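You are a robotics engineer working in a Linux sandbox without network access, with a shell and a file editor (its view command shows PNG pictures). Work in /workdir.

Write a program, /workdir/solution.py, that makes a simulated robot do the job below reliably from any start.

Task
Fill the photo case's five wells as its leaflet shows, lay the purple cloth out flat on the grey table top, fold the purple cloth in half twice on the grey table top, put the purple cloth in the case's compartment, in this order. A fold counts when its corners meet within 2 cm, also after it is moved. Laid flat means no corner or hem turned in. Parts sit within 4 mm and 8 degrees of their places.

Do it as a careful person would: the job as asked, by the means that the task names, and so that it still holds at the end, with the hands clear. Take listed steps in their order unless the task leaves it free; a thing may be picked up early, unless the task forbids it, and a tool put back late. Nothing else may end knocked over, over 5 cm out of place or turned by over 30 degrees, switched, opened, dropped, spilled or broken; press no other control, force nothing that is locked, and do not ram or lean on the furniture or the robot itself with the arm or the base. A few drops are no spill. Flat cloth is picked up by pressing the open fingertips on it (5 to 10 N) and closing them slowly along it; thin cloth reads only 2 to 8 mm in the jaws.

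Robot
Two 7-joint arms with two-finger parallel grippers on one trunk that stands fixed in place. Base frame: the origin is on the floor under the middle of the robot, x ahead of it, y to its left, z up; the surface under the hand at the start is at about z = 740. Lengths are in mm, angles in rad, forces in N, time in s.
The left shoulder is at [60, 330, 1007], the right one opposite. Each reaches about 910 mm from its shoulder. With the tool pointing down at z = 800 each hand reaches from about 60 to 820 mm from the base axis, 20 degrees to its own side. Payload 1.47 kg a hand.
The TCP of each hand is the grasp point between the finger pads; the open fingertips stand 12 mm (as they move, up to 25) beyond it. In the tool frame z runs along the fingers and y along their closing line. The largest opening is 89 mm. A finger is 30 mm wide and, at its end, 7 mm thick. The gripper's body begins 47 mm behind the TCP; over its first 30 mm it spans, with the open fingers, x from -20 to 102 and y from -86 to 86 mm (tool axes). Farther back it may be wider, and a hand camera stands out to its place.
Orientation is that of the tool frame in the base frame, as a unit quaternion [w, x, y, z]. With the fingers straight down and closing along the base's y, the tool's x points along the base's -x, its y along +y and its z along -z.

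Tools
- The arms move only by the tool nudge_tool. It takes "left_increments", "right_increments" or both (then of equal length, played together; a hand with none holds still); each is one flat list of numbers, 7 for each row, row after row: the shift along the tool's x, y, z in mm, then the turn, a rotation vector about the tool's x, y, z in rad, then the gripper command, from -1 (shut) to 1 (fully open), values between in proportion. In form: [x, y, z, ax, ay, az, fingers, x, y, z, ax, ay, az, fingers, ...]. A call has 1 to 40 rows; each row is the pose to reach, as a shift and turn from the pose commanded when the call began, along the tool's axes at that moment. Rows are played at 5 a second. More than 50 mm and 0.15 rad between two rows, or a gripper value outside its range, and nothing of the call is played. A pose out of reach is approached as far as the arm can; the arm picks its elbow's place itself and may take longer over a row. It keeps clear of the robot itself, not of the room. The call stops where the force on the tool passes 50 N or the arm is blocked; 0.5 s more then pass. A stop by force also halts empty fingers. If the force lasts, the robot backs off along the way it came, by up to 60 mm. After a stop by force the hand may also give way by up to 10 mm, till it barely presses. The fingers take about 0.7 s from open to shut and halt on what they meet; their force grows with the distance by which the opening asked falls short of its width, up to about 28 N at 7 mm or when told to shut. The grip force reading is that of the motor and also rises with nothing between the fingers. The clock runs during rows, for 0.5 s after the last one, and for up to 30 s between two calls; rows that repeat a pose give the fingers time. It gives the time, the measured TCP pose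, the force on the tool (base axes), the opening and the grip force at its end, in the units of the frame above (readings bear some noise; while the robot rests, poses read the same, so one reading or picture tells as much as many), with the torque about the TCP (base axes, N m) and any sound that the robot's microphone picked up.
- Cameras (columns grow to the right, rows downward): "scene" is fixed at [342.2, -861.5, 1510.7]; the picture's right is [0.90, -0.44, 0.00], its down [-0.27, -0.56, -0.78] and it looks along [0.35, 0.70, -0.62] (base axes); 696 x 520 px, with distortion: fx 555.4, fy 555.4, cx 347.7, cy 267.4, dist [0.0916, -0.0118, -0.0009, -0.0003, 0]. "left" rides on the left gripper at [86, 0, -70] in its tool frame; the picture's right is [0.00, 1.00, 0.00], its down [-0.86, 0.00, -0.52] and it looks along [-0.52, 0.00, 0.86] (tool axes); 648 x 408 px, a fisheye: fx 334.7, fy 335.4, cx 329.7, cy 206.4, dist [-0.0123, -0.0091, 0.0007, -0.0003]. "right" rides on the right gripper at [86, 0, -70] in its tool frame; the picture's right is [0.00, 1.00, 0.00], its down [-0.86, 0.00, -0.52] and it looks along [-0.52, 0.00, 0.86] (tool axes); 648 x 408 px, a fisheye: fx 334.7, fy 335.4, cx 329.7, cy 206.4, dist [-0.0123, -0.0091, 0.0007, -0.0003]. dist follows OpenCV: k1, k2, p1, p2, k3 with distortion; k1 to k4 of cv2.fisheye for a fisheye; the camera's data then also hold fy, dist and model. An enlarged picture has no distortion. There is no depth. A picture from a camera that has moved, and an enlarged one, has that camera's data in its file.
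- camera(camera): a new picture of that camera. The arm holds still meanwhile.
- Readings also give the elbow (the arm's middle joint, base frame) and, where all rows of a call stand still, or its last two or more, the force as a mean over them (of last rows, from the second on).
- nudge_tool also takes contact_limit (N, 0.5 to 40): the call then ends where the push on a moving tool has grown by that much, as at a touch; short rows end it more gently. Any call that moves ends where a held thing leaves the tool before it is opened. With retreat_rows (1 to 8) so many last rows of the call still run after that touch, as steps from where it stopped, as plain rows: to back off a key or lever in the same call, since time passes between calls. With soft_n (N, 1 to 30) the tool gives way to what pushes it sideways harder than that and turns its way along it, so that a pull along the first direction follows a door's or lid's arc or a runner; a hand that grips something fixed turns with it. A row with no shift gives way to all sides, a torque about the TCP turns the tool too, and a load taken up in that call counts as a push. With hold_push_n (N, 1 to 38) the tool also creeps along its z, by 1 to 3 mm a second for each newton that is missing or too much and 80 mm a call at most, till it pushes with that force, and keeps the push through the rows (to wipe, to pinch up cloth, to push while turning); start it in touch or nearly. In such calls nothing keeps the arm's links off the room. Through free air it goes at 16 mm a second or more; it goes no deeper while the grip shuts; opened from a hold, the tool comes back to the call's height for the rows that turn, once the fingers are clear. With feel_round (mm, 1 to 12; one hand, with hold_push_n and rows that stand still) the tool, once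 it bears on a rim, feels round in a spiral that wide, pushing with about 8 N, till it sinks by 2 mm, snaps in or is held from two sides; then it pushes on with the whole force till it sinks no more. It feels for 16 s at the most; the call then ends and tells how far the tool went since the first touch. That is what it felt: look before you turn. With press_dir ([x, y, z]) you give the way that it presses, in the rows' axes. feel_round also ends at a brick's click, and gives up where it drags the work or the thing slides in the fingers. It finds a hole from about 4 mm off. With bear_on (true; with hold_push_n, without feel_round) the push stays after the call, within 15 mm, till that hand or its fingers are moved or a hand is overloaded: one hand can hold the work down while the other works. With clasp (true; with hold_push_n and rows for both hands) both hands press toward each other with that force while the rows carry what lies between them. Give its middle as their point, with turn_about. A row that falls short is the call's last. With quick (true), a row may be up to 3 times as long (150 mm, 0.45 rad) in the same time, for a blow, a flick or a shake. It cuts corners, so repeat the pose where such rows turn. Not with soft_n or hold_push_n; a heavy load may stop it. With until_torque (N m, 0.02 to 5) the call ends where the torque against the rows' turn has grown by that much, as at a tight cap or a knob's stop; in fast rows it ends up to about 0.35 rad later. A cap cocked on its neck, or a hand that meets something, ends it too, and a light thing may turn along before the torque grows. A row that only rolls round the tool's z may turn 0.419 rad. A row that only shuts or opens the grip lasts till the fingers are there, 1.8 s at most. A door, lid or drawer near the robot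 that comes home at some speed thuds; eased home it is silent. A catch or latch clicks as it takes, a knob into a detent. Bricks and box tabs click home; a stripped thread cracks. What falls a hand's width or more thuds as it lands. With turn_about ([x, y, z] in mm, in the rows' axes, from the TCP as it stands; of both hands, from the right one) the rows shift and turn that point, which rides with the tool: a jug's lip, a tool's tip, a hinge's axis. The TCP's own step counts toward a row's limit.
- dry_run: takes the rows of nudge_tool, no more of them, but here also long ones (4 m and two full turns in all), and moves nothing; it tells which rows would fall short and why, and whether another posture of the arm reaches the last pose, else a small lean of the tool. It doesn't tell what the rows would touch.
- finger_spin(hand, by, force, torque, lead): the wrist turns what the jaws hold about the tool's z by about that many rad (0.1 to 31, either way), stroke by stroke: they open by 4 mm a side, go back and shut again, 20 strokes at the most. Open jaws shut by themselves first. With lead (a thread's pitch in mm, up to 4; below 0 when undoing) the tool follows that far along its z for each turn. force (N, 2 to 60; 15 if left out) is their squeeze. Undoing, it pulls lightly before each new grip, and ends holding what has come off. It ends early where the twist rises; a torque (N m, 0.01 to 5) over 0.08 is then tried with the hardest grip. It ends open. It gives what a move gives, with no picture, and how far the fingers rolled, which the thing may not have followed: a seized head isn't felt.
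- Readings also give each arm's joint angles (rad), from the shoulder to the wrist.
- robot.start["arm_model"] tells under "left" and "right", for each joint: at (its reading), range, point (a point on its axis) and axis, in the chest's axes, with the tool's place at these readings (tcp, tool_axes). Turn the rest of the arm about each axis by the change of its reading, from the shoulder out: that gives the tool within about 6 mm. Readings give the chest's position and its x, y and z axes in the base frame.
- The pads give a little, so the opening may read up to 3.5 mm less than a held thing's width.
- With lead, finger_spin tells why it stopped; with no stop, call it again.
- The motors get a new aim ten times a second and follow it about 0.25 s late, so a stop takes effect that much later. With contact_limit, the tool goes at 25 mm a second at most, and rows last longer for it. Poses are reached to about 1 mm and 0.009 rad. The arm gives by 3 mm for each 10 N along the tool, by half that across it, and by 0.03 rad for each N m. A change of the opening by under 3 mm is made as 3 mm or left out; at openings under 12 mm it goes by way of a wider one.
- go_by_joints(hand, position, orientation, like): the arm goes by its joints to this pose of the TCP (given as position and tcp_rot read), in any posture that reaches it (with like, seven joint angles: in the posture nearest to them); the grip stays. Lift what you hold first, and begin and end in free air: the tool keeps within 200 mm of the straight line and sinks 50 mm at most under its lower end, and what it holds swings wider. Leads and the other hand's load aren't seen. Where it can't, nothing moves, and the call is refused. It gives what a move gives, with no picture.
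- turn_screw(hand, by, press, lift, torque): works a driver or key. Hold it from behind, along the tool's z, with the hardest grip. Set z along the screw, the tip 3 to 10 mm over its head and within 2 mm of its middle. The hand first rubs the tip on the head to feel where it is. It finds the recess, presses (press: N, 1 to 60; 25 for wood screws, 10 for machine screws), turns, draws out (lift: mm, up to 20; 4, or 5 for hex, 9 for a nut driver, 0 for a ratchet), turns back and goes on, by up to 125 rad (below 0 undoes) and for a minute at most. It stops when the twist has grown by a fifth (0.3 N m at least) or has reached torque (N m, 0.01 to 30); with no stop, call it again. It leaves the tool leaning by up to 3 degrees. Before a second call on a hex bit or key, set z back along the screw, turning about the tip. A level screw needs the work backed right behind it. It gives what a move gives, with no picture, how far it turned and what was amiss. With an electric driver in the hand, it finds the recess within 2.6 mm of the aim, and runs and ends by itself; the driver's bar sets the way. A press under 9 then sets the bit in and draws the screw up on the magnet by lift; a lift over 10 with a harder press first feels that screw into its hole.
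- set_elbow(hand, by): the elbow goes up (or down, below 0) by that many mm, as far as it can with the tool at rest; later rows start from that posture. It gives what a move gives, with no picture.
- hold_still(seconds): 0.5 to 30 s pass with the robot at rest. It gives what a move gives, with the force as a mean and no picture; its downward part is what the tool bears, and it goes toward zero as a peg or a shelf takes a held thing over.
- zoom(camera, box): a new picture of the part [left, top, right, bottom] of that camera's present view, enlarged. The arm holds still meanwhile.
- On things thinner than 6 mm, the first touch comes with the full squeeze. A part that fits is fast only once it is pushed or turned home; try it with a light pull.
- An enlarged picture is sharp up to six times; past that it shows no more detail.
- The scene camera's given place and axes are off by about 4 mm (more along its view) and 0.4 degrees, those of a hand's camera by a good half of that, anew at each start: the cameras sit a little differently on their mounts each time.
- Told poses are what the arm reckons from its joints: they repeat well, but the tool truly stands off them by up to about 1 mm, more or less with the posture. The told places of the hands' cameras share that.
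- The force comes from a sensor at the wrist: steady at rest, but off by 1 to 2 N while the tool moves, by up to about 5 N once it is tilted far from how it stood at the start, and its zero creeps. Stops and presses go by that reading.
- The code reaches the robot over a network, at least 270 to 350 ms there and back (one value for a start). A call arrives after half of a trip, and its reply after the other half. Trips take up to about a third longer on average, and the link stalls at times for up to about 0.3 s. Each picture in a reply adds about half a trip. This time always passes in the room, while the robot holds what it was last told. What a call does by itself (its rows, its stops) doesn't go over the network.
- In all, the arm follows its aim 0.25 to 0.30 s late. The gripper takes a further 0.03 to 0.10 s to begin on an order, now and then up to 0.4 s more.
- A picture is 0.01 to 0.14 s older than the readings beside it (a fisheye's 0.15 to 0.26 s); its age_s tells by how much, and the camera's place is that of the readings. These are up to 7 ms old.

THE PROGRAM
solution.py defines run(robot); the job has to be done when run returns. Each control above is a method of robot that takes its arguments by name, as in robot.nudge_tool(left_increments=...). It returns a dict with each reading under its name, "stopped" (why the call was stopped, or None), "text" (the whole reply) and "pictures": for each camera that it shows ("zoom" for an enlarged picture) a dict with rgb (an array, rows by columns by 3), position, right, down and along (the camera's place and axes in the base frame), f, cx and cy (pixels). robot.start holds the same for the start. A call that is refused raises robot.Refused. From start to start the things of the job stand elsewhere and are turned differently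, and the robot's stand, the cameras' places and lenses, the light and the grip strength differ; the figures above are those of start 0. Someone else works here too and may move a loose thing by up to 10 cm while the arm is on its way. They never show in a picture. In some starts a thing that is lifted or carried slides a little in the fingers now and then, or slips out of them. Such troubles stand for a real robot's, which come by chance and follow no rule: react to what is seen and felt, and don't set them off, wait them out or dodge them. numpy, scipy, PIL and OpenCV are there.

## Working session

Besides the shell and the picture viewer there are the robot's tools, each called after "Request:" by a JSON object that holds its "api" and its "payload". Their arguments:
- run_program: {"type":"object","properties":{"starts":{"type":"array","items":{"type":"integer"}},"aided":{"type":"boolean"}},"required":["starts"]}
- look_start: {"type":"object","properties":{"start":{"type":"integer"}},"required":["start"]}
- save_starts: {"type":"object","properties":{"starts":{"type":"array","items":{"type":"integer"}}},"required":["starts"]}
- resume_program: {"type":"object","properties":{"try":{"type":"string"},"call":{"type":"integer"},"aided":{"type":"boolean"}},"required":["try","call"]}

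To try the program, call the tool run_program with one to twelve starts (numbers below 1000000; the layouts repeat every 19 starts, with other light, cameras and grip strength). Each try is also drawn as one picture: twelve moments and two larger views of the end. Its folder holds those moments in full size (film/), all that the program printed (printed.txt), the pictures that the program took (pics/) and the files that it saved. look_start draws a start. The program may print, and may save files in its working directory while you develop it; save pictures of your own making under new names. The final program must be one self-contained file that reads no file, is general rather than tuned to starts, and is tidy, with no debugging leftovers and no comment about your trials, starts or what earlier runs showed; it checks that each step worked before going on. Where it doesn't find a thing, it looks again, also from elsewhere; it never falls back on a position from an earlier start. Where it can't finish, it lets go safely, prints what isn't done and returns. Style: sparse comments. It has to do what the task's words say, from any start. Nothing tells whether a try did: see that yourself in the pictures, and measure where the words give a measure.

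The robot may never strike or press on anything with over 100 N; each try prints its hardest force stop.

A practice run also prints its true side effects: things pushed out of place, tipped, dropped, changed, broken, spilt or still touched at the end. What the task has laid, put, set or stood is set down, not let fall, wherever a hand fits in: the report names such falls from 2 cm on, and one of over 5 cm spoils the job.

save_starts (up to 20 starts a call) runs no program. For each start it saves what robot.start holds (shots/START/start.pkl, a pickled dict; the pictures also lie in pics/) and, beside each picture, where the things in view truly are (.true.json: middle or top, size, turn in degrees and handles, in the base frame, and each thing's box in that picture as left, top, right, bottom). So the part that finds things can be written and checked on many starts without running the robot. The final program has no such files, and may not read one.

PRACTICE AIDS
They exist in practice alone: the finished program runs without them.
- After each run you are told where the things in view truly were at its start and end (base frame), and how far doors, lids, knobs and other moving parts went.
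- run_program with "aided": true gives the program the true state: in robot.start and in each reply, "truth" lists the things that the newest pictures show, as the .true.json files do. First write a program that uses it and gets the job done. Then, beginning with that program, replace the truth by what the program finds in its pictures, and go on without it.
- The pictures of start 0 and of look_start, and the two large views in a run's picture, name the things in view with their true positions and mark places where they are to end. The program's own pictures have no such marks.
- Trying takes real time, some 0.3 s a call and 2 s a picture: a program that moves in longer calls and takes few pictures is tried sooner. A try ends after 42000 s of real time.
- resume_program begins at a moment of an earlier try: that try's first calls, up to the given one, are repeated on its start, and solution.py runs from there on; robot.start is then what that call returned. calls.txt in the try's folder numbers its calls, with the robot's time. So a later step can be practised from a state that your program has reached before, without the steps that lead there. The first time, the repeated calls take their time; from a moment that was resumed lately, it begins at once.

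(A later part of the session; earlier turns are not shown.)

Request:
{"api": "run_program", "payload": {"starts": [69,70,71,72,73,74,75,77,80,81,83,85], "aided": true}}

```text
start 69: the program ran to its end; ended at 1005 s after 401 calls; force stops 1, the hardest at 62 N; side effects: none; picture: runs/047_start69/film.png
truly, at the start (base frame, mm): orange photo case middle [577.0, -225.0, 753.0], turned -87.0 degrees; puck light middle [574.0, -439.0, 765.0], turned -93.0 degrees; macro lens middle [325.0, -426.0, 768.0], turned -93.0 degrees; ball head middle [392.0, -359.0, 754.0], turned 61.0 degrees; putty pot middle [511.0, -459.0, 767.0], turned -149.0 degrees; lens spray middle [453.0, -441.0, 780.0], turned 13.0 degrees; purple cloth middle [387.0, 87.0, 759.0], its own corners [[386.0, 209.0, 741.0], [445.0, 94.0, 741.0], [340.0, 42.0, 763.0], [365.0, -2.0, 762.0]], 22% lying open; grey table top top [649.0, -60.0, 740.0], turned 90.0 degrees; case's compartment top [633.0, -222.0, 745.0], turned -87.0 degrees; narrow plywood board middle [456.0, -433.0, 744.0], turned -93.0 degrees; cross coupler middle [595.0, -585.0, 753.0], turned -45.0 degrees; photo kit leaflet middle [870.0, -230.0, 873.0], turned -92.0 degrees
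truly, at the end (base frame, mm): orange photo case middle [595.0, -222.0, 753.0], turned -87.0 degrees; puck light middle [483.0, -159.0, 768.0], turned -32.0 degrees; macro lens middle [461.0, -229.0, 771.0], turned -77.0 degrees; ball head middle [520.0, -233.0, 780.0], turned -168.0 degrees; putty pot middle [465.0, -298.0, 770.0], turned -118.0 degrees; lens spray middle [523.0, -295.0, 783.0], turned 28.0 degrees; purple cloth middle [435.0, 183.0, 742.0], its own corners [[600.0, 4.0, 741.0], [254.0, 24.0, 741.0], [277.0, 320.0, 741.0], [608.0, 328.0, 741.0]], 93% lying open; grey table top top [649.0, -60.0, 740.0], turned 90.0 degrees; case's compartment top [651.0, -218.0, 745.0], turned -87.0 degrees; narrow plywood board middle [457.0, -433.0, 744.0], turned -93.0 degrees
Stopped: CAP. Not done: lay the cloth flat, fold the cloth, fold the cloth again, put the cloth in the compartment.

start 70: the program ran to its end; ended at 1056 s after 464 calls; force stops 0; side effects: none; picture: runs/047_start70/film.png
truly, at the start (base frame, mm): orange photo case middle [437.0, -180.0, 753.0], turned -95.0 degrees; puck light middle [522.0, -393.0, 765.0], turned -111.0 degrees; macro lens middle [273.0, -375.0, 768.0], turned -90.0 degrees; ball head middle [337.0, -375.0, 777.0], turned -90.0 degrees; putty pot middle [448.0, -403.0, 767.0], turned -139.0 degrees; lens spray middle [362.0, -307.0, 762.0], turned -140.0 degrees; purple cloth middle [389.0, 92.0, 757.0], its own corners [[389.0, 211.0, 741.0], [443.0, 95.0, 741.0], [311.0, -6.0, 789.0], [334.0, 15.0, 753.0]], 22% lying open; grey table top top [599.0, -10.0, 740.0], turned 90.0 degrees; case's compartment top [493.0, -184.0, 745.0], turned -95.0 degrees; narrow plywood board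 middle [405.0, -375.0, 744.0], turned -90.0 degrees
truly, at the end (base frame, mm): orange photo case middle [437.0, -181.0, 753.0], turned -94.0 degrees; puck light middle [334.0, -105.0, 768.0], turned -51.0 degrees; macro lens middle [303.0, -172.0, 771.0], turned -43.0 degrees; ball head middle [360.0, -183.0, 780.0], turned -65.0 degrees; putty pot middle [296.0, -240.0, 770.0], turned -108.0 degrees; lens spray middle [356.0, -245.0, 783.0], turned -97.0 degrees; purple cloth middle [550.0, 158.0, 749.0], its own corners [[555.0, 198.0, 741.0], [554.0, 197.0, 743.0], [380.0, 194.0, 741.0], [394.0, 196.0, 741.0]], 32% lying open; grey table top top [599.0, -10.0, 740.0], turned 90.0 degrees; case's compartment top [492.0, -185.0, 745.0], turned -94.0 degrees; narrow plywood board middle [405.0, -375.0, 744.0], turned -90.0 degrees; cross coupler middle [545.0, -535.0, 753.0], turned -45.0 degrees; nylon spacer middle [640.0, -530.0, 758.0], turned -90.0 degrees
Stopped: CAP. Not done: fill the wells.

start 71: the program ran to its end; ended at 889 s after 350 calls; force stops 0; side effects: none; picture: runs/047_start71/film.png
truly, at the start (base frame, mm): orange photo case middle [416.0, -238.0, 753.0], turned -91.0 degrees; puck light middle [525.0, -450.0, 765.0], turned -90.0 degrees; macro lens middle [273.0, -425.0, 768.0], turned -90.0 degrees; ball head middle [337.0, -425.0, 777.0], turned -90.0 degrees; putty pot middle [462.0, -397.0, 767.0], turned 8.0 degrees; lens spray middle [392.0, -425.0, 780.0], turned -90.0 degrees; purple cloth middle [358.0, 99.0, 761.0], its own corners [[374.0, 207.0, 741.0], [427.0, 87.0, 741.0], [259.0, -32.0, 764.0], [297.0, 83.0, 741.0]], 22% lying open; grey table top top [599.0, -60.0, 740.0], turned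 90.0 degrees; case's compartment top [472.0, -239.0, 745.0], turned -91.0 degrees; narrow plywood board middle [405.0, -425.0, 744.0], turned -90.0 degrees; photo kit leaflet middle [815.0, -146.0, 873.0], turned -86.0 degrees; cross coupler middle [545.0, -585.0, 753.0], turned -45.0 degrees; nylon spacer middle [640.0, -580.0, 758.0], turned -90.0 degrees; roller post middle [715.0, -558.0, 760.0], turned -90.0 degrees
truly, at the end (base frame, mm): orange photo case middle [416.0, -238.0, 753.0], turned -91.0 degrees; puck light middle [309.0, -168.0, 768.0], turned -26.0 degrees; macro lens middle [283.0, -236.0, 771.0], turned -44.0 degrees; ball head middle [342.0, -245.0, 780.0], turned -63.0 degrees; putty pot middle [282.0, -306.0, 770.0], turned 128.0 degrees; lens spray middle [340.0, -307.0, 783.0], turned -72.0 degrees; purple cloth middle [481.0, 134.0, 741.0], its own corners [[247.0, 66.0, 741.0], [414.0, 298.0, 741.0], [716.0, 197.0, 741.0], [538.0, -51.0, 741.0]], 98% lying open; grey table top top [599.0, -60.0, 740.0], turned 90.0 degrees; case's compartment top [472.0, -239.0, 745.0], turned -91.0 degrees; narrow plywood board middle [405.0, -425.0, 744.0], turned -90.0 degrees; cross coupler middle [545.0, -585.0, 753.0], turned -45.0 degrees
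truly, parts that move: door lever turns from 0 (shut) to 40 (open) degrees: -0 at the start, -0 to -0 on the way, -0 at the end
Stopped: CAP. Not done: lay the cloth flat, fold the cloth, fold the cloth again, put the cloth in the compartment.

start 72: the program ran to its end; ended at 228 s after 117 calls; force stops 0; side effects: none; picture: runs/047_start72/film.png
truly, at the start (base frame, mm): orange photo case middle [464.0, -128.0, 753.0], turned 73.0 degrees; puck light middle [507.0, -393.0, 765.0], turned 83.0 degrees; macro lens middle [275.0, -355.0, 768.0], turned -94.0 degrees; ball head middle [338.0, -359.0, 777.0], turned -94.0 degrees; putty pot middle [435.0, -331.0, 767.0], turned 94.0 degrees; lens spray middle [400.0, -385.0, 780.0], turned -83.0 degrees; purple cloth middle [334.0, 171.0, 757.0], its own corners [[360.0, 288.0, 741.0], [392.0, 157.0, 740.0], [214.0, 107.0, 767.0], [235.0, 119.0, 741.0]], 27% lying open; grey table top top [598.0, -10.0, 740.0], turned 90.0 degrees; case's compartment top [411.0, -112.0, 745.0], turned 73.0 degrees; narrow plywood board middle [406.0, -364.0, 744.0], turned -94.0 degrees; nylon spacer middle [640.0, -530.0, 758.0], turned -90.0 degrees; cross coupler middle [545.0, -535.0, 753.0], turned -45.0 degrees; roller post middle [715.0, -508.0, 760.0], turned -90.0 degrees; nylon spacer middle [640.0, -560.0, 758.0], turned -90.0 degrees; roller post middle [715.0, -556.0, 760.0], turned -90.0 degrees; pin rack middle [640.0, -575.0, 747.0], turned -90.0 degrees
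truly, at the end (base frame, mm): orange photo case middle [464.0, -128.0, 753.0], turned 73.0 degrees; puck light middle [548.0, -225.0, 768.0], turned 98.0 degrees; macro lens middle [594.0, -167.0, 771.0], turned -64.0 degrees; ball head middle [338.0, -359.0, 777.0], turned -94.0 degrees; putty pot middle [435.0, -331.0, 767.0], turned 94.0 degrees; lens spray middle [400.0, -385.0, 780.0], turned -83.0 degrees; purple cloth middle [334.0, 171.0, 757.0], its own corners [[360.0, 288.0, 741.0], [392.0, 157.0, 740.0], [214.0, 107.0, 767.0], [235.0, 119.0, 741.0]], 27% lying open; grey table top top [598.0, -10.0, 740.0], turned 90.0 degrees; case's compartment top [411.0, -112.0, 745.0], turned 73.0 degrees; narrow plywood board middle [406.0, -364.0, 744.0], turned -94.0 degrees; cross coupler middle [545.0, -535.0, 753.0], turned -45.0 degrees; nylon spacer middle [640.0, -530.0, 758.0], turned -90.0 degrees
Stopped: the macro lens was not found. Not done: fill the wells, lay the cloth flat, fold the cloth, fold the cloth again, put the cloth in the compartment.

start 73: the program ran to its end; ended at 859 s after 344 calls; force stops 0; side effects: none; picture: runs/047_start73/film.png
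truly, at the start (base frame, mm): orange photo case middle [555.0, -127.0, 753.0], turned -6.0 degrees; puck light middle [572.0, -394.0, 765.0], turned -95.0 degrees; macro lens middle [323.0, -372.0, 768.0], turned -95.0 degrees; ball head middle [379.0, -342.0, 777.0], turned -60.0 degrees; putty pot middle [498.0, -388.0, 767.0], turned -95.0 degrees; lens spray middle [432.0, -392.0, 780.0], turned -73.0 degrees; purple cloth middle [402.0, 188.0, 758.0], its own corners [[429.0, 295.0, 741.0], [469.0, 169.0, 742.0], [283.0, 91.0, 741.0], [383.0, 119.0, 768.0]], 21% lying open; grey table top top [649.0, -10.0, 740.0], turned 90.0 degrees; case's compartment top [561.0, -72.0, 745.0], turned -6.0 degrees; narrow plywood board middle [455.0, -384.0, 744.0], turned -95.0 degrees
truly, at the end (base frame, mm): orange photo case middle [555.0, -128.0, 753.0], turned -6.0 degrees; puck light middle [476.0, -228.0, 768.0], turned -65.0 degrees; macro lens middle [542.0, -261.0, 771.0], turned -96.0 degrees; ball head middle [556.0, -205.0, 780.0], turned -45.0 degrees; putty pot middle [611.0, -269.0, 770.0], turned -124.0 degrees; lens spray middle [618.0, -211.0, 783.0], turned -88.0 degrees; purple cloth middle [524.0, 256.0, 742.0], its own corners [[707.0, 375.0, 745.0], [407.0, 453.0, 747.0], [317.0, 128.0, 748.0], [649.0, 58.0, 751.0]], 95% lying open; grey table top top [649.0, -10.0, 740.0], turned 90.0 degrees; case's compartment top [561.0, -73.0, 745.0], turned -6.0 degrees; narrow plywood board middle [455.0, -384.0, 744.0], turned -95.0 degrees; cross coupler middle [595.0, -535.0, 753.0], turned -45.0 degrees
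Stopped: CAP. Not done: lay the cloth flat, fold the cloth, fold the cloth again, put the cloth in the compartment.

start 74: the program ran to its end; ended at 799 s after 323 calls; force stops 1, the hardest at 57 N; side effects: none; picture: runs/047_start74/film.png
truly, at the start (base frame, mm): orange photo case middle [557.0, -100.0, 753.0], turned -78.0 degrees; puck light middle [578.0, -294.0, 765.0], turned 83.0 degrees; macro lens middle [323.0, -325.0, 768.0], turned -90.0 degrees; ball head middle [387.0, -325.0, 777.0], turned -90.0 degrees; putty pot middle [442.0, -264.0, 756.0], turned -174.0 degrees; lens spray middle [472.0, -341.0, 780.0], turned -49.0 degrees; purple cloth middle [453.0, 97.0, 759.0], its own corners [[447.0, 213.0, 741.0], [514.0, 94.0, 742.0], [367.0, -1.0, 741.0], [404.0, 4.0, 796.0]], 22% lying open; grey table top top [648.0, 40.0, 740.0], turned 90.0 degrees; case's compartment top [612.0, -88.0, 745.0], turned -78.0 degrees; narrow plywood board middle [455.0, -325.0, 744.0], turned -90.0 degrees; cross coupler middle [595.0, -485.0, 753.0], turned -45.0 degrees
truly, at the end (base frame, mm): orange photo case middle [557.0, -100.0, 753.0], turned -78.0 degrees; puck light middle [437.0, -57.0, 768.0], turned 120.0 degrees; macro lens middle [427.0, -129.0, 771.0], turned -87.0 degrees; ball head middle [485.0, -123.0, 780.0], turned -81.0 degrees; putty pot middle [441.0, -197.0, 770.0], turned 139.0 degrees; lens spray middle [498.0, -184.0, 783.0], turned -36.0 degrees; purple cloth middle [548.0, 221.0, 744.0], its own corners [[428.0, 393.0, 741.0], [709.0, 308.0, 741.0], [660.0, 34.0, 747.0], [368.0, 114.0, 741.0]], 80% lying open; grey table top top [648.0, 40.0, 740.0], turned 90.0 degrees; case's compartment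 top [612.0, -88.0, 745.0], turned -78.0 degrees; narrow plywood board middle [455.0, -325.0, 744.0], turned -90.0 degrees; cross coupler middle [595.0, -485.0, 753.0], turned -45.0 degrees; nylon spacer middle [690.0, -480.0, 758.0], turned -90.0 degrees; teal gear motor middle [595.0, -586.0, 758.0], turned -90.0 degrees
Stopped: CAP. Not done: lay the cloth flat, fold the cloth, fold the cloth again, put the cloth in the compartment.

start 75: the program ran to its end; ended at 802 s after 327 calls; force stops 0; side effects: none; picture: runs/047_start75/film.png
truly, at the start (base frame, mm): orange photo case middle [560.0, -205.0, 753.0], turned -80.0 degrees; puck light middle [673.0, -425.0, 765.0], turned -90.0 degrees; macro lens middle [423.0, -425.0, 768.0], turned -90.0 degrees; ball head middle [503.0, -445.0, 777.0], turned -176.0 degrees; putty pot middle [599.0, -436.0, 767.0], turned -134.0 degrees; lens spray middle [525.0, -399.0, 780.0], turned -179.0 degrees; purple cloth middle [487.0, 62.0, 758.0], its own corners [[499.0, 198.0, 741.0], [534.0, 68.0, 741.0], [380.0, 5.0, 761.0], [390.0, 9.0, 741.0]], 23% lying open; grey table top top [749.0, -60.0, 740.0], turned 90.0 degrees; case's compartment top [616.0, -196.0, 745.0], turned -80.0 degrees; narrow plywood board middle [555.0, -425.0, 744.0], turned -90.0 degrees
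truly, at the end (base frame, mm): orange photo case middle [560.0, -205.0, 753.0], turned -80.0 degrees; puck light middle [442.0, -157.0, 768.0], turned -45.0 degrees; macro lens middle [429.0, -227.0, 771.0], turned -60.0 degrees; ball head middle [487.0, -226.0, 780.0], turned -176.0 degrees; putty pot middle [440.0, -297.0, 770.0], turned -119.0 degrees; lens spray middle [497.0, -287.0, 783.0], turned -164.0 degrees; purple cloth middle [523.0, 199.0, 743.0], its own corners [[691.0, 35.0, 741.0], [395.0, 38.0, 741.0], [354.0, 360.0, 741.0], [682.0, 369.0, 755.0]], 92% lying open; grey table top top [749.0, -60.0, 740.0], turned 90.0 degrees; case's compartment top [616.0, -196.0, 745.0], turned -80.0 degrees; narrow plywood board middle [555.0, -425.0, 744.0], turned -90.0 degrees
Stopped: CAP. Not done: lay the cloth flat, fold the cloth, fold the cloth again, put the cloth in the compartment.

start 77: the program ran to its end; ended at 864 s after 352 calls; force stops 0; side effects: none; picture: runs/047_start77/film.png
truly, at the start (base frame, mm): orange photo case middle [571.0, -289.0, 753.0], turned -99.0 degrees; puck light middle [624.0, -537.0, 765.0], turned -96.0 degrees; macro lens middle [376.0, -512.0, 768.0], turned -96.0 degrees; ball head middle [439.0, -519.0, 777.0], turned -96.0 degrees; putty pot middle [551.0, -530.0, 767.0], turned -96.0 degrees; lens spray middle [494.0, -524.0, 780.0], turned -96.0 degrees; purple cloth middle [436.0, -91.0, 761.0], its own corners [[423.0, 28.0, 741.0], [506.0, -63.0, 741.0], [377.0, -218.0, 740.0], [378.0, -183.0, 752.0]], 22% lying open; grey table top top [699.0, -160.0, 740.0], turned 90.0 degrees; case's compartment top [627.0, -297.0, 745.0], turned -99.0 degrees; narrow plywood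 board middle [507.0, -525.0, 744.0], turned -96.0 degrees; cross coupler middle [645.0, -685.0, 753.0], turned -45.0 degrees; nylon spacer middle [740.0, -680.0, 758.0], turned -90.0 degrees; nylon spacer middle [740.0, -710.0, 758.0], turned -90.0 degrees; teal gear motor middle [645.0, -786.0, 758.0], turned -90.0 degrees
truly, at the end (base frame, mm): orange photo case middle [571.0, -289.0, 753.0], turned -99.0 degrees; puck light middle [475.0, -205.0, 768.0], turned -66.0 degrees; macro lens middle [439.0, -269.0, 771.0], turned -50.0 degrees; ball head middle [496.0, -286.0, 780.0], turned -63.0 degrees; putty pot middle [427.0, -338.0, 770.0], turned -81.0 degrees; lens spray middle [486.0, -347.0, 783.0], turned -79.0 degrees; purple cloth middle [647.0, 175.0, 753.0], its own corners [[525.0, 213.0, 743.0], [623.0, 220.0, 781.0], [591.0, 190.0, 751.0], [520.0, 122.0, 741.0]], 24% lying open; grey table top top [699.0, -160.0, 740.0], turned 90.0 degrees; case's compartment top [627.0, -297.0, 745.0], turned -99.0 degrees; narrow plywood board middle [507.0, -525.0, 744.0], turned -96.0 degrees
Stopped: CAP. Not done: lay the cloth flat, fold the cloth, fold the cloth again, put the cloth in the compartment.

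start 80: the program ran to its end; ended at 830 s after 346 calls; force stops 0; side effects: none; picture: runs/047_start80/film.png
truly, at the start (base frame, mm): orange photo case middle [520.0, -154.0, 753.0], turned -93.0 degrees; puck light middle [528.0, -390.0, 765.0], turned -93.0 degrees; macro lens middle [278.0, -377.0, 768.0], turned -93.0 degrees; ball head middle [342.0, -380.0, 777.0], turned -93.0 degrees; putty pot middle [454.0, -386.0, 767.0], turned -93.0 degrees; lens spray middle [378.0, -309.0, 751.0], turned 177.0 degrees; purple cloth middle [398.0, 168.0, 758.0], its own corners [[426.0, 287.0, 741.0], [479.0, 178.0, 741.0], [343.0, 120.0, 761.0], [383.0, 94.0, 757.0]], 23% lying open; grey table top top [599.0, -10.0, 740.0], turned 90.0 degrees; case's compartment top [576.0, -157.0, 745.0], turned -93.0 degrees; narrow plywood board middle [410.0, -384.0, 744.0], turned -93.0 degrees; cross coupler middle [545.0, -535.0, 753.0], turned -45.0 degrees; nylon spacer middle [640.0, -530.0, 758.0], turned -90.0 degrees; photo kit leaflet middle [844.0, -202.0, 873.0], turned -88.0 degrees; nylon spacer middle [640.0, -560.0, 758.0], turned -90.0 degrees; roller post middle [715.0, -508.0, 760.0], turned -90.0 degrees
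truly, at the end (base frame, mm): orange photo case middle [520.0, -154.0, 753.0], turned -93.0 degrees; puck light middle [416.0, -80.0, 768.0], turned -48.0 degrees; macro lens middle [386.0, -147.0, 771.0], turned -47.0 degrees; ball head middle [445.0, -157.0, 780.0], turned -64.0 degrees; putty pot middle [381.0, -217.0, 770.0], turned -63.0 degrees; lens spray middle [441.0, -220.0, 783.0], turned -30.0 degrees; purple cloth middle [485.0, 137.0, 752.0], its own corners [[435.0, 242.0, 741.0], [694.0, 83.0, 741.0], [467.0, 98.0, 751.0], [395.0, 292.0, 755.0]], 42% lying open; grey table top top [599.0, -10.0, 740.0], turned 90.0 degrees; case's compartment top [576.0, -157.0, 745.0], turned -93.0 degrees; narrow plywood board middle [410.0, -384.0, 744.0], turned -93.0 degrees; cross coupler middle [545.0, -535.0, 753.0], turned -45.0 degrees; nylon spacer middle [640.0, -530.0, 758.0], turned -90.0 degrees
Stopped: CAP. Not done: lay the cloth flat, fold the cloth, fold the cloth again, put the cloth in the compartment.

start 81: the program ran to its end; ended at 867 s after 348 calls; force stops 0; side effects: none; picture: runs/047_start81/film.png
truly, at the start (base frame, mm): orange photo case middle [382.0, -108.0, 753.0], turned 10.0 degrees; puck light middle [524.0, -384.0, 765.0], turned -105.0 degrees; macro lens middle [278.0, -398.0, 768.0], turned -89.0 degrees; ball head middle [353.0, -347.0, 777.0], turned 7.0 degrees; putty pot middle [453.0, -371.0, 767.0], turned -89.0 degrees; lens spray middle [396.0, -372.0, 780.0], turned -89.0 degrees; purple cloth middle [376.0, 159.0, 761.0], its own corners [[392.0, 261.0, 741.0], [427.0, 128.0, 741.0], [279.0, 91.0, 769.0], [278.0, 98.0, 741.0]], 24% lying open; grey table top top [599.0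, -10.0, 740.0], turned 90.0 degrees; case's compartment top [372.0, -53.0, 745.0], turned 10.0 degrees; narrow plywood board middle [409.0, -372.0, 744.0], turned -89.0 degrees; photo kit leaflet middle [811.0, -215.0, 873.0], turned -98.0 degrees
truly, at the end (base frame, mm): orange photo case middle [383.0, -109.0, 753.0], turned 10.0 degrees; puck light middle [335.0, -227.0, 768.0], turned -75.0 degrees; macro lens middle [406.0, -239.0, 771.0], turned -46.0 degrees; ball head middle [404.0, -182.0, 780.0], turned 21.0 degrees; putty pot middle [477.0, -228.0, 770.0], turned -74.0 degrees; lens spray middle [466.0, -171.0, 783.0], turned -74.0 degrees; purple cloth middle [504.0, 164.0, 749.0], its own corners [[454.0, 200.0, 741.0], [318.0, 160.0, 741.0], [527.0, 235.0, 741.0], [689.0, 128.0, 752.0]], 60% lying open; grey table top top [599.0, -10.0, 740.0], turned 90.0 degrees; case's compartment top [373.0, -53.0, 745.0], turned 10.0 degrees; narrow plywood board middle [409.0, -372.0, 744.0], turned -89.0 degrees; cross coupler middle [545.0, -535.0, 753.0], turned -45.0 degrees; nylon spacer middle [640.0, -530.0, 758.0], turned -90.0 degrees
truly, parts that move: door lever turns from 0 (shut) to 40 (open) degrees: -0 at the start, -0 to -0 on the way, -0 at the end
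Stopped: CAP. Not done: lay the cloth flat, fold the cloth, fold the cloth again, put the cloth in the compartment.

start 83: the program ran to its end; ended at 889 s after 374 calls; force stops 0; side effects: none; picture: runs/047_start83/film.png
truly, at the start (base frame, mm): orange photo case middle [445.0, -109.0, 753.0], turned -45.0 degrees; puck light middle [519.0, -400.0, 765.0], turned 2.0 degrees; macro lens middle [275.0, -394.0, 768.0], turned 136.0 degrees; ball head middle [337.0, -375.0, 777.0], turned -90.0 degrees; putty pot middle [438.0, -408.0, 767.0], turned 1.0 degrees; lens spray middle [410.0, -364.0, 780.0], turned -70.0 degrees; purple cloth middle [377.0, 144.0, 759.0], its own corners [[387.0, 256.0, 741.0], [435.0, 139.0, 741.0], [269.0, 68.0, 741.0], [364.0, 52.0, 782.0]], 23% lying open; grey table top top [599.0, -10.0, 740.0], turned 90.0 degrees; case's compartment top [485.0, -70.0, 745.0], turned -45.0 degrees; narrow plywood board middle [405.0, -375.0, 744.0], turned -90.0 degrees; photo kit leaflet middle [845.0, -100.0, 873.0], turned -90.0 degrees; nylon spacer middle [640.0, -530.0, 758.0], turned -90.0 degrees; roller post middle [715.0, -508.0, 760.0], turned -90.0 degrees; cross coupler middle [545.0, -535.0, 753.0], turned -45.0 degrees; nylon spacer middle [640.0, -560.0, 758.0], turned -90.0 degrees; roller post middle [715.0, -556.0, 760.0], turned -90.0 degrees
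truly, at the end (base frame, mm): orange photo case middle [445.0, -110.0, 753.0], turned -45.0 degrees; puck light middle [321.0, -138.0, 768.0], turned 47.0 degrees; macro lens middle [350.0, -202.0, 771.0], turned -148.0 degrees; ball head middle [397.0, -169.0, 780.0], turned -15.0 degrees; putty pot middle [398.0, -254.0, 770.0], turned 17.0 degrees; lens spray middle [442.0, -213.0, 783.0], turned -57.0 degrees; purple cloth middle [523.0, 153.0, 753.0], its own corners [[360.0, 163.0, 741.0], [557.0, 207.0, 741.0], [609.0, 288.0, 741.0], [355.0, 95.0, 741.0]], 35% lying open; grey table top top [599.0, -10.0, 740.0], turned 90.0 degrees; case's compartment top [485.0, -70.0, 745.0], turned -45.0 degrees; narrow plywood board middle [405.0, -375.0, 744.0], turned -90.0 degrees; cross coupler middle [545.0, -535.0, 753.0], turned -45.0 degrees; nylon spacer middle [640.0, -530.0, 758.0], turned -90.0 degrees
truly, parts that move: brown pizza box left lid wing turns from 90 (shut) to 0 (open) degrees: 0 at the start, 0 to 0 on the way, 0 at the end; brown pizza box lid flap turns from 90 (shut) to 0 (open) degrees: 0 at the start, 0 to 0 on the way, 0 at the end; brown pizza box lid turns from 90 (shut) to 0 (open) degrees: 0 at the start, 0 to 0 on the way, 0 at the end; brown pizza box right lid wing turns from 90 (shut) to 0 (open) degrees: 0 at the start, 0 to 0 on the way, 0 at the end; door lever turns from 0 (shut) to 40 (open) degrees: -0 at the start, -0 to -0 on the way, -0 at the end
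Stopped: CAP. Not done: fold the cloth, fold the cloth again, put the cloth in the compartment.

start 85: the program ran to its end; ended at 1017 s after 400 calls; force stops 0; side effects: none; picture: runs/047_start85/film.png
truly, at the start (base frame, mm): orange photo case middle [425.0, -301.0, 753.0], turned -75.0 degrees; puck light middle [523.0, -525.0, 765.0], turned -90.0 degrees; macro lens middle [279.0, -502.0, 768.0], turned -112.0 degrees; ball head middle [337.0, -525.0, 777.0], turned -90.0 degrees; putty pot middle [449.0, -525.0, 767.0], turned -90.0 degrees; lens spray middle [352.0, -456.0, 751.0], turned 137.0 degrees; purple cloth middle [388.0, 1.0, 760.0], its own corners [[395.0, 116.0, 741.0], [452.0, -10.0, 741.0], [312.0, -42.0, 741.0], [317.0, -38.0, 741.0]], 23% lying open; grey table top top [599.0, -160.0, 740.0], turned 90.0 degrees; case's compartment top [479.0, -286.0, 745.0], turned -75.0 degrees; narrow plywood board middle [405.0, -525.0, 744.0], turned -90.0 degrees; cross coupler middle [545.0, -685.0, 753.0], turned -45.0 degrees; nylon spacer middle [640.0, -680.0, 758.0], turned -90.0 degrees; nylon spacer middle [640.0, -710.0, 758.0], turned -90.0 degrees; roller post middle [715.0, -658.0, 760.0], turned -90.0 degrees; photo kit leaflet middle [821.0, -344.0, 873.0], turned -91.0 degrees; pin rack middle [640.0, -725.0, 747.0], turned -90.0 degrees
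truly, at the end (base frame, mm): orange photo case middle [425.0, -298.0, 753.0], turned -75.0 degrees; puck light middle [304.0, -261.0, 768.0], turned -61.0 degrees; macro lens middle [297.0, -332.0, 771.0], turned -52.0 degrees; ball head middle [354.0, -325.0, 780.0], turned -30.0 degrees; putty pot middle [312.0, -399.0, 770.0], turned -46.0 degrees; lens spray middle [370.0, -385.0, 783.0], turned -114.0 degrees; purple cloth middle [533.0, 84.0, 743.0], its own corners [[379.0, 222.0, 758.0], [351.0, 24.0, 741.0], [682.0, 90.0, 745.0], [693.0, 211.0, 742.0]], 68% lying open; grey table top top [599.0, -160.0, 740.0], turned 90.0 degrees; case's compartment top [479.0, -284.0, 745.0], turned -75.0 degrees; narrow plywood board middle [405.0, -525.0, 744.0], turned -90.0 degrees
Stopped: CAP. Not done: lay the cloth flat, fold the cloth, fold the cloth again, put the cloth in the compartment.
```

```bash
cd /workdir && cat flats.py && python3 flats.py '047*' | cut -c1-260
```

```text
"""flats.py RUNGLOB [from to]: one line per flatten round"""
import sys,glob,re,numpy as np
lo,hi=map(int,sys.argv[2:4]) if len(sys.argv)>3 else (0,9999)
for d in sorted(sum((glob.glob('runs/'+g) for g in sys.argv[1].split(',')),[])):
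    print('==',d[5:]); cur=[]; n=0; sv=0
    for l in open(d+'/log.txt').read().split('\n'):
        s=l.strip().replace('.0,',',').replace('.0]',']').replace(', ',',').replace("'",'')
        if l.startswith('['):
            n=int(l[1:l.index(']')])
            if sv:
                if lo<=n<=hi: print(' '.join(cur))
                cur=[]; sv=0
            if 'stopped' in l and 'as was asked' not in l: cur.append('!'+('left' if 'left the tool' in l else l[l.index('stopped'):][:60]))
        elif s.startswith('way'): cur.append(s.split()[1]+' '+s.split()[3]+'>'+s.split()[6])
        elif s.startswith(('pinched','scooped')): cur.append('p'+s.split()[1])
        elif s.startswith('span'): cur.append('s'+s.split()[1][:3])
        elif s.startswith(('PHASE','stroke','snag')): cur.append(s[:30])
        elif s.startswith('survey'): cur.append(f'| @{n} {s.split()[2]}%'); sv=1
        elif s.startswith('true') and sv: 
            C=np.array(eval(s.split()[1])); cur.append(f"T{s.split()[2]} z{(C[:,2]-740).tolist()} d{s.split(' d ')[1]}".replace(', ',','))
        elif s.startswith('oblong') and sv==1: cur.append(re.sub(r'\.\d+','',s).replace('oblong ','o')); sv=2
== 047_start69
!stopped in row 2 (right hand): the force on the tool passed  PHASE lay the cloth flat | @194 21.3% T0.22 z[1,1,23,22] d[129,119,51,213,175,127] 15.0 -198>90
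p[2,12.4] s291 0.4 90>90 | @211 41.4% T0.41 z[1,1,20,30] d[243,174,169,299,292,64]
10.6 -32>330 p[2.4,12.8] s229 0.0 330>330 | @231 95.4% T0.94 z[6,1,1,1] d[283,302,325,320,483,379]
| @241 95.4% T0.94 z[6,1,1,1] d[283,302,326,320,483,380] 4.9 -211>90
p[5.6,5.3] s307 0.5 90>90 | @256 97.0% T0.94 z[2,1,1,10] d[303,321,333,301,484,401]
| @286 98.1% T0.96 z[2,3,1,10] d[310,309,332,298,485,393]
3.2 2>345 p[4.1,3.2] s272 0.0 345>330 | @304 99.5% T0.98 z[1,1,1,1] d[342,340,334,301,482,447]
| @314 99.8% T0.98 z[2,1,1,1] d[339,341,334,300,483,445] o[331,337,342,347] 6 4 -19 1.4 -122>285
p[4.1,4.8] | @329 95.2% T0.94 z[1,1,1,1] d[337,302,341,305,460,449]
| @339 95.8% T0.95 z[1,1,1,1] d[338,310,340,303,459,455] 1.4 -255>90
p[11.2,2.4] | @353 93.0% T0.9 z[1,1,1,9] d[344,295,315,300,450,437]
1.9 -270>90 p[2.4,3.2] | @370 91.5% T0.89 z[1,1,1,13] d[345,280,319,271,441,420]
3.1 -86>315 p[2,5.6] | @388 95.9% T0.95 z[1,1,1,1] d[340,292,335,331,455,463] T0.95 z[1,1,1,1] d[340,292,335,331,455,463]
| @391 95.9% T0.95 z[1,1,1,1] d[340,292,335,331,455,463] 4.2 -222>90
== 047_start70
PHASE lay the cloth flat | @302 21.0% T0.23 z[1,1,49,13] d[128,172,47,204,235,136] 16.8 -2>345
p[7.2,3.2] s273 0.1 345>330 | @321 51.7% T0.52 z[1,1,1,5] d[181,341,153,255,407,204] 1.6 -188>150
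p[4.7,4.3] s232 0.5 150>150 | @336 95.8% T0.95 z[1,3,0,1] d[335,323,336,336,483,457] 0.8 -28>330
p[2.5,7.2] | @350 93.2% T0.93 z[1,4,1,18] d[336,333,259,293,480,369] 1.7 -207>150
p[2.5,2.5] | @365 97.9% T0.97 z[1,1,0,1] d[342,328,339,339,485,469] o[333,334,335,339] 3 3 -8
| @368 98.0% T0.97 z[1,1,0,1] d[342,328,339,339,485,469]
| @380 97.1% T0.97 z[1,2,1,1] d[342,333,341,342,472,488] o[331,332,335,338] 2 4 -4 PHASE fold the cloth 1.0 -23>345
p[2.2,2.5] | @395 49.5% T0.5 z[1,5,1,1] d[6,339,1,343,342,340]
PHASE fold the cloth again 4.1 -106>270 p[3.2,3.6] | @411 24.9% T0.25 z[1,8,1,1] d[10,8,10,4,11,10]
PHASE put the cloth in the com p3.2 | @431 25.2% T0.26 z[7,11,6,6] d[10,8,4,3,3,11]
PHASE check PHASE again | @443 26.5% T0.26 z[7,11,6,6] d[10,8,4,3,3,11]
| @448 26.5% T0.26 z[7,11,6,6] d[10,8,4,3,3,11]
== 047_start71
PHASE lay the cloth flat | @136 20.6% T0.22 z[1,1,24,1] d[131,207,123,146,266,130] 11.3 -213>165
p[9.2,6.5] s425 0.4 165>180 | @152 44.2% T0.45 z[1,3,30,1] d[302,268,223,276,397,55] 10.6 37>345
p[4.4,3.1] s252 0.0 345>330 | @167 86.0% T0.85 z[2,1,7,3] d[305,334,308,230,429,397] 4.5 -118>300
p[6.5,2] s227 0.4 300>315 | @182 88.1% T0.87 z[2,1,2,1] d[298,331,321,270,455,404] 2.6 -42>330
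p[2.4,5.1] s255 0.0 330>330 | @198 85.5% T0.84 z[3,0,2,1] d[278,313,304,271,447,373] 2.9 -33>330
p[2.4,2.4] s226 0.0 330>330 | @213 78.4% T0.78 z[3,0,4,1] d[276,302,293,271,445,358] 8.2 -213>150
p[11.9,5.4] s195 0.5 150>150 | @228 92.4% T0.92 z[1,1,1,1] d[288,304,332,274,459,385] 3.7 -123>300
p[5.1,2] s248 0.4 300>330 | @244 97.9% T0.96 z[1,1,8,0] d[330,318,315,309,475,423]
| @272 98.6% T0.98 z[1,1,6,1] d[332,319,316,313,485,417] o[328,336,342,345] 6 5 -19 2.6 -209>150
p[2,6.8] s222 0.5 150>150 | @288 94.9% T0.93 z[1,0,6,1] d[330,321,317,292,467,422]
| @298 94.9% T0.93 z[1,0,6,1] d[331,321,316,288,468,418] 4.5 -27>330
p[6.1,2] s217 0.0 330>330 | @313 97.6% T0.96 z[1,1,5,1] d[284,315,314,325,485,383]
| @323 98.9% T0.98 z[1,1,5,1] d[285,314,318,314,488,374] o[331,334,345,347] 7 5 -28 5.6 -29>330
p[2.4,2] s217 0.0 330>330 | @338 97.8% T0.97 z[1,1,1,1] d[286,318,303,314,487,369]
| @348 98.2% T0.98 z[1,1,1,1] d[286,318,305,314,487,370] o[334,334,341,343] 7 4 -27 5.4 -30>330
== 047_start72
== 047_start73
PHASE lay the cloth flat | @120 20.4% T0.21 z[1,2,1,28] d[132,202,107,184,251,103] 17.7 -40>0
p[6.9,2.6] s313 2.9 0>0 | @138 28.4% T0.3 z[-15,2,1,19] d[151,309,185,241,402,205] 22.1 25>0
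p[9.2,7.3] s263 1.4 0>345 | @155 44.9% T0.45 z[1,7,1,1] d[243,297,77,285,328,314] 11.5 -164>180
p[6.9,2.3] s294 2.9 180>180 | @171 92.4% T0.88 z[1,1,1,22] d[308,333,329,305,452,448] 1.2 0>345
p[2,2] | @185 99.8% T0.97 z[1,1,4,7] d[334,329,336,339,471,476]
| @195 101.3% T0.98 z[1,1,6,8] d[334,325,343,343,472,479] o[335,340,344,345] 2 4 -7 1.3 -12>345
p[2,2] | @209 101.0% T0.98 z[1,1,2,9] d[337,326,340,343,471,480]
| @219 101.5% T0.98 z[1,1,6,8] d[335,325,344,344,472,481] o[335,340,345,346] 4 5 -7
| @222 101.1% T0.98 z[1,1,6,8] d[335,325,344,344,472,481]
| @234 100.4% T0.97 z[1,1,0,8] d[335,333,344,340,484,472] o[335,337,341,343] 3 5 -8 PHASE fold the cloth 1.9 -103>270
p[2,3.6] | @248 51.6% T0.5 z[1,2,1,1] d[342,10,346,5,351,337]
PHASE fold the cloth again 5.1 0>300 !left p[3.3,2] | @268 28.6% T0.29 z[1,1,1,14] d[11,66,15,69,65,68]
PHASE again p[5.9] 0.0 344>0 | @285 34.5% T0.33 z[0,3,1,12] d[168,78,91,163,245,22] 18.3 -242>180
p[2.6,10.6] s376 9.4 180>105 | @303 55.5% T0.55 z[1,1,24,12] d[130,325,306,272,394,142]
10.7 -38>0 p[2,5] s260 0.8 0>345 | @322 97.5% T0.94 z[5,7,12,16] d[310,334,331,313,458,451]
== 047_start74
PHASE lay the cloth flat | @143 24.1% T0.25 z[1,2,1,54] d[143,173,63,224,227,154] 28.2 -30>345
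p[7.6,7.2] !stopped in row 3 (left hand): the force on the tool passed i 0.0 346>0 | @161 33.0% T0.34 z[1,2,11,21] d[163,218,101,249,348,135] 22.5 -80>345
p[2.3,11.8] s373 1.4 345>0 | @179 44.4% T0.45 z[5,2,1,1] d[208,303,286,233,428,26] 17.9 -219>180
p[3,1.9] s243 2.4 180>180 | @195 48.2% T0.49 z[1,3,11,1] d[256,277,288,277,439,28] 14.5 -185>180
p[2.3,1.9] s272 2.5 180>180 | @210 76.3% T0.75 z[1,1,8,4] d[273,325,284,243,426,363] 2.2 1>345
p[3,7.2] !left | @222 77.0% T0.76 z[1,1,9,2] d[286,316,271,240,416,366] 4.2 -1>345
p[2.3,0] | @234 85.4% T0.84 z[1,1,1,2] d[324,319,286,250,435,395] 7.8 89>105
p[4.6,6.5] s219 2.2 105>120 | @249 89.9% T0.88 z[1,0,2,9] d[328,342,303,229,431,411] 4.9 -241>105
p[1.9,2.3] s240 1.9 105>105 | @265 85.1% T0.83 z[4,19,4,10] d[311,329,307,219,417,401] 6.1 12>345
p[1.9,1.9] s235 0.8 345>345 | @280 87.4% T0.85 z[1,17,1,1] d[315,305,323,263,431,422] 7.6 -12>345
p[7.6,1.9] s245 0.5 345>345 | @295 85.2% T0.83 z[1,1,3,1] d[292,302,308,266,424,401] 7.4 -14>345
p[6.8,2.7] s224 0.8 345>330 | @311 82.8% T0.81 z[1,1,8,1] d[288,293,286,281,430,381] 7.5 -27>345
== 047_start75
PHASE lay the cloth flat | @131 22.3% T0.23 z[1,1,21,1] d[135,168,23,218,228,156] 19.3 -41>345
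p[6.4,6.1] s173 0.7 345>330 | @150 36.7% T0.36 z[1,21,1,20] d[109,220,161,237,311,198] 15.1 -242>90
p[5.8,6.1] s177 1.6 90>90 | @165 85.3% T0.82 z[7,21,2,1] d[333,218,335,334,464,390] 3.3 -87>345
p[1.9,1.9] s308 0.9 345>345 | @180 100.4% T0.97 z[12,2,2,1] d[334,341,336,326,478,466]
| @190 100.8% T0.97 z[6,2,2,1] d[337,341,336,331,483,466] o[338,340,341,342] 4 4 -8
| @193 100.9% T0.97 z[6,2,2,1] d[337,341,336,331,483,466]
| @205 102.2% T0.98 z[7,2,2,1] d[340,344,339,335,479,481] o[339,342,343,345] 3 5 -8 PHASE fold the cloth 1.5 -13>0
p[1.9,1.9] | @219 51.2% T0.51 z[1,4,3,1] d[6,345,11,335,346,334]
PHASE fold the cloth again 3.3 268>285 p[2.6,3.2] | @237 29.2% T0.29 z[1,3,1,1] d[96,7,102,91,98,107]
PHASE again p[2.9] 0.1 -61>285 | @256 28.4% T0.28 z[7,8,5,9] d[119,201,80,138,113,250] 13.5 10>345
p[4.5,3.2] s236 0.8 345>345 | @274 33.2% T0.32 z[15,4,8,5] d[92,320,62,265,237,339] 15.0 -41>345
p[1.6,2.9] s287 0.9 345>345 | @291 31.3% T0.31 z[5,3,1,7] d[125,321,98,262,203,363] 12.5 -184>180
p[6.4,5.1] s267 3.6 180>180 | @307 70.5% T0.67 z[4,18,-1,12] d[295,301,328,146,279,433] 7.2 85>90
p[2.6,7] s290 3.2 90>90 | @322 96.7% T0.93 z[1,1,1,15] d[296,325,327,334,467,439]
== 047_start77
PHASE lay the cloth flat | @120 20.9% T0.22 z[1,1,0,12] d[123,202,38,216,251,176]
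p[4.4] 0.2 -28>0 | @137 28.5% T0.29 z[1,0,1,6] d[128,146,52,229,181,196] 16.7 -217>90
p[9.2,4.4] s223 1.0 90>90 | @153 71.8% T0.71 z[29,0,1,5] d[197,270,340,267,400,341] 4.5 -171>180
p[4.8,4.4] s238 2.2 180>180 | @168 99.1% T0.97 z[1,2,0,2] d[325,339,338,336,484,462] o[331,339,339,341] 3 3 -4
| @171 99.0% T0.97 z[1,2,0,2] d[325,339,338,336,484,462]
| @183 99.4% T0.97 z[1,1,1,3] d[334,342,339,335,473,482] o[336,337,337,338] 3 4 -5 PHASE fold the cloth 1.7 2>0
p[2,2] | @197 50.5% T0.52 z[1,2,1,4] d[340,6,342,5,338,344]
PHASE fold the cloth again 4.8 -91>285 !left p[3.3,2] | @214 27.7% T0.28 z[14,1,1,1] d[26,94,24,54,73,76]
PHASE again p[2] 0.3 -34>0 | @231 46.2% T0.45 z[1,20,1,18] d[68,150,116,138,150,181]
13.2 -65>345 p[2.4,3.3] s176 0.5 345>330 | @251 70.9% T0.69 z[1,25,1,5] d[307,129,134,220,323,204] 5.6 -188>90
p[3.5,5.5] s223 1.0 90>90 | @266 94.7% T0.95 z[1,14,-9,8] d[330,314,332,340,470,458]
| @288 100.5% T0.99 z[1,20,1,6] d[327,319,340,341,472,466] o[334,337,343,345] 5 5 -8
| @300 100.1% T0.97 z[1,22,-3,6] d[325,328,339,342,485,457] o[335,336,341,342] 4 4 -10 PHASE fold the cloth 1.7 1>0
p[2,2] | @314 51.2% T0.51 z[1,25,7,2] d[37,328,13,343,349,322]
PHASE fold the cloth again 4.3 270>285 p[2,2] | @332 33.3% T0.35 z[1,23,1,1] d[254,30,188,170,263,171]
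== 047_start80
PHASE lay the cloth flat | @180 21.0% T0.23 z[1,1,21,17] d[121,149,48,198,188,129] 15.7 -188>165
p[7.6,6.4] s189 0.7 165>150 | @198 35.0% T0.34 z[1,8,1,16] d[194,235,57,235,220,202] 11.4 -84>345
p[12,3.2] s282 0.1 345>345 | @213 72.1% T0.72 z[1,1,9,1] d[334,309,164,338,389,407] 4.3 -172>165
p[3.6,2] s237 0.7 165>165 | @228 92.6% T0.92 z[1,3,3,1] d[334,337,332,321,468,467] 0.7 -13>345
p[3.2,2.4] | @242 87.7% T0.87 z[1,1,1,1] d[342,330,269,237,462,349] 3.4 -17>345
p[2.8,4.8] s237 0.1 345>345 | @257 90.4% T0.9 z[1,1,3,1] d[345,331,297,255,470,389] 5.2 -16>345
p[4.1,2.4] s229 0.1 345>330 | @272 88.1% T0.88 z[1,1,1,1] d[346,312,302,254,471,379] 7.0 -203>150
p[2.4,6] s184 0.6 150>150 | @287 91.8% T0.9 z[12,1,1,1] d[334,336,294,250,470,375] 1.8 -25>330
p[2.8,3.2] | @302 82.0% T0.82 z[1,1,1,1] d[339,333,282,239,453,377] 8.1 -33>330
p[3.2,5.6] s241 0.1 330>330 | @317 92.1% T0.92 z[1,1,1,1] d[342,323,307,258,475,387] 7.3 -207>150
p[2.4,2] s181 0.6 150>150 | @332 92.8% T0.92 z[1,1,23,2] d[341,327,301,254,464,392] 4.4 -30>330
== 047_start81
PHASE lay the cloth flat | @144 22.3% T0.24 z[1,1,29,1] d[138,155,29,199,206,152] 19.3 -49>345
p[4.8,12.9] s217 0.4 345>330 | @163 26.8% T0.28 z[1,1,40,1] d[67,278,64,309,295,281] 17.1 -32>345
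p[3.1,3.1] s283 1.7 345>345 | @180 35.4% T0.36 z[1,1,27,1] d[69,323,75,308,347,273]
17.1 -185>180 p[6.7,2.5] s267 3.2 180>165 | @198 51.5% T0.51 z[1,1,12,1] d[308,319,92,301,248,274] 14.4 -2>345
p[3.1,2] s296 2.5 345>345 | @215 25.4% T0.27 z[2,5,18,1] d[187,217,50,65,112,191]
24.8 -222>180 p[3.9,2.8] s259 2.9 180>165 | @235 54.0% T0.54 z[1,1,1,1] d[302,214,73,279,271,285] 12.7 -85>345
p[12.9,2.5] s281 1.6 345>345 | @250 91.5% T0.9 z[1,1,11,1] d[314,334,273,278,436,408] 5.4 -203>180
p[2,4.8] | @264 93.4% T0.93 z[13,1,2,1] d[292,321,286,308,457,394] 7.1 -1>345
p[3.1,2] s294 2.4 345>345 | @279 95.0% T0.94 z[16,1,7,1] d[302,315,283,316,469,387]
| @297 95.5% T0.95 z[11,1,6,1] d[308,317,284,319,477,387] 8.7 -110>180
p[5.9,2] s275 3.2 180>180 | @313 96.5% T0.95 z[2,1,4,1] d[312,334,289,324,475,413]
| @333 98.1% T0.98 z[1,1,3,1] d[307,320,307,316,477,404] o[335,336,338,339] 4 4 -23 7.9 -86>345
== 047_start83
PHASE lay the cloth flat | @159 21.6% T0.23 z[1,1,1,42] d[126,181,105,209,222,120] 24.9 -22>0
p[7.2,2.4] s229 0.7 0>345 | @178 46.8% T0.46 z[1,13,21,16] d[158,267,90,287,334,266] 18.5 -166>180
p[6.8,7.2] s322 8.0 180>180 | @193 83.8% T0.8 z[1,8,1,2] d[319,303,201,341,354,454] 1.2 -19>345
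p[6.5,4] | @207 98.6% T0.94 z[7,21,15,4] d[322,331,331,327,464,463]
| @231 99.9% T0.96 z[1,14,7,3] d[336,343,334,328,471,477] o[335,336,341,342] 4 4 -7
| @234 99.7% T0.96 z[1,14,7,3] d[336,343,334,328,471,477]
| @245 99.8% T0.96 z[1,13,8,2] d[335,343,339,333,490,465] o[337,337,337,340] 4 4 -3 PHASE fold the cloth 1.9 -103>300
p[1.9,1.9] | @259 51.4% T0.51 z[3,15,1,1] d[339,17,344,9,349,335]
PHASE fold the cloth again 4.3 30>300 p[1.9,1.9] | @279 33.8% T0.34 z[1,9,1,1] d[10,66,121,165,71,161]
PHASE again p[5.5] 0.2 -18>0 | @300 32.1% T0.32 z[7,2,7,1] d[158,85,136,39,144,171] 20.4 -71>0
p[1.9,5.2] s275 3.0 0>345 | @317 44.5% T0.43 z[4,4,3,1] d[206,131,293,170,130,321] 9.7 -171>180
p[5.5,12.4] s300 4.6 180>180 | @332 101.0% T0.96 z[7,13,1,1] d[335,340,343,338,475,484]
| @349 101.1% T0.96 z[5,10,1,1] d[339,341,343,339,477,487] o[338,338,342,343] 4 6 -2
| @362 100.7% T0.97 z[4,10,1,1] d[342,339,338,343,489,475] o[335,336,343,343] 4 6 -2 PHASE fold the cloth 1.2 3>330
== 047_start85
PHASE lay the cloth flat | @167 21.5% T0.23 z[1,1,1,1] d[139,145,6,173,178,139] 14.6 -214>165
p[11.7,2.9] s305 1.1 165>180 | @187 50.9% T0.51 z[1,1,4,1] d[236,230,33,306,322,241] 10.1 -188>165
p[2.1,2.3] s316 1.1 165>180 | @203 49.4% T0.5 z[1,1,7,1] d[237,233,27,309,329,232] 12.3 55>0
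p[4.7,2.1] s221 0.4 0>15 | @218 91.7% T0.92 z[3,1,1,16] d[286,326,323,296,460,408]
3.5 -167>165 p[4.7,2.1] s220 0.7 165>165 | @239 96.4% T0.96 z[6,1,1,7] d[314,325,333,333,484,437]
| @250 98.6% T0.98 z[5,1,1,14] d[321,325,329,333,485,439] o[332,337,339,340] 2 4 -14 2.0 -196>165
p[4.7,4.7] | @265 97.8% T0.98 z[6,1,8,9] d[320,322,331,338,481,445] T0.98 z[6,1,8,9] d[320,322,331,338,481,445]
| @277 99.2% T0.99 z[5,1,5,14] d[325,321,332,336,482,446]
1.8 -195>165 p[2.3,4.7] | @294 98.1% T0.98 z[7,1,2,10] d[322,321,333,337,481,447]
| @320 100.1% T1.0 z[4,1,1,11] d[326,323,339,341,485,455] o[336,339,340,342] 2 3 -13 3.1 75>90
| @325 100.2% T1.0 z[4,1,1,11] d[326,323,339,341,485,455]
| @342 100.1% T1.0 z[4,1,1,10] d[326,322,339,341,484,455] o[336,339,340,341] 2 4 -13 4.0 75>90
p[2.3,2.1] 0.0 -3>0 | @358 27.6% T0.29 z[1,2,1,12] d[258,124,135,250,381,34]
p[8.1] 0.0 348>345 | @374 38.2% T0.39 z[1,23,10,1] d[148,258,118,181,293,194] 16.7 41>0
p[3.6,2.3] s168 0.2 0>0 | @391 68.1% T0.67 z[9,1,3,10] d[213,333,111,313,342,373] 4.8 85>90
```

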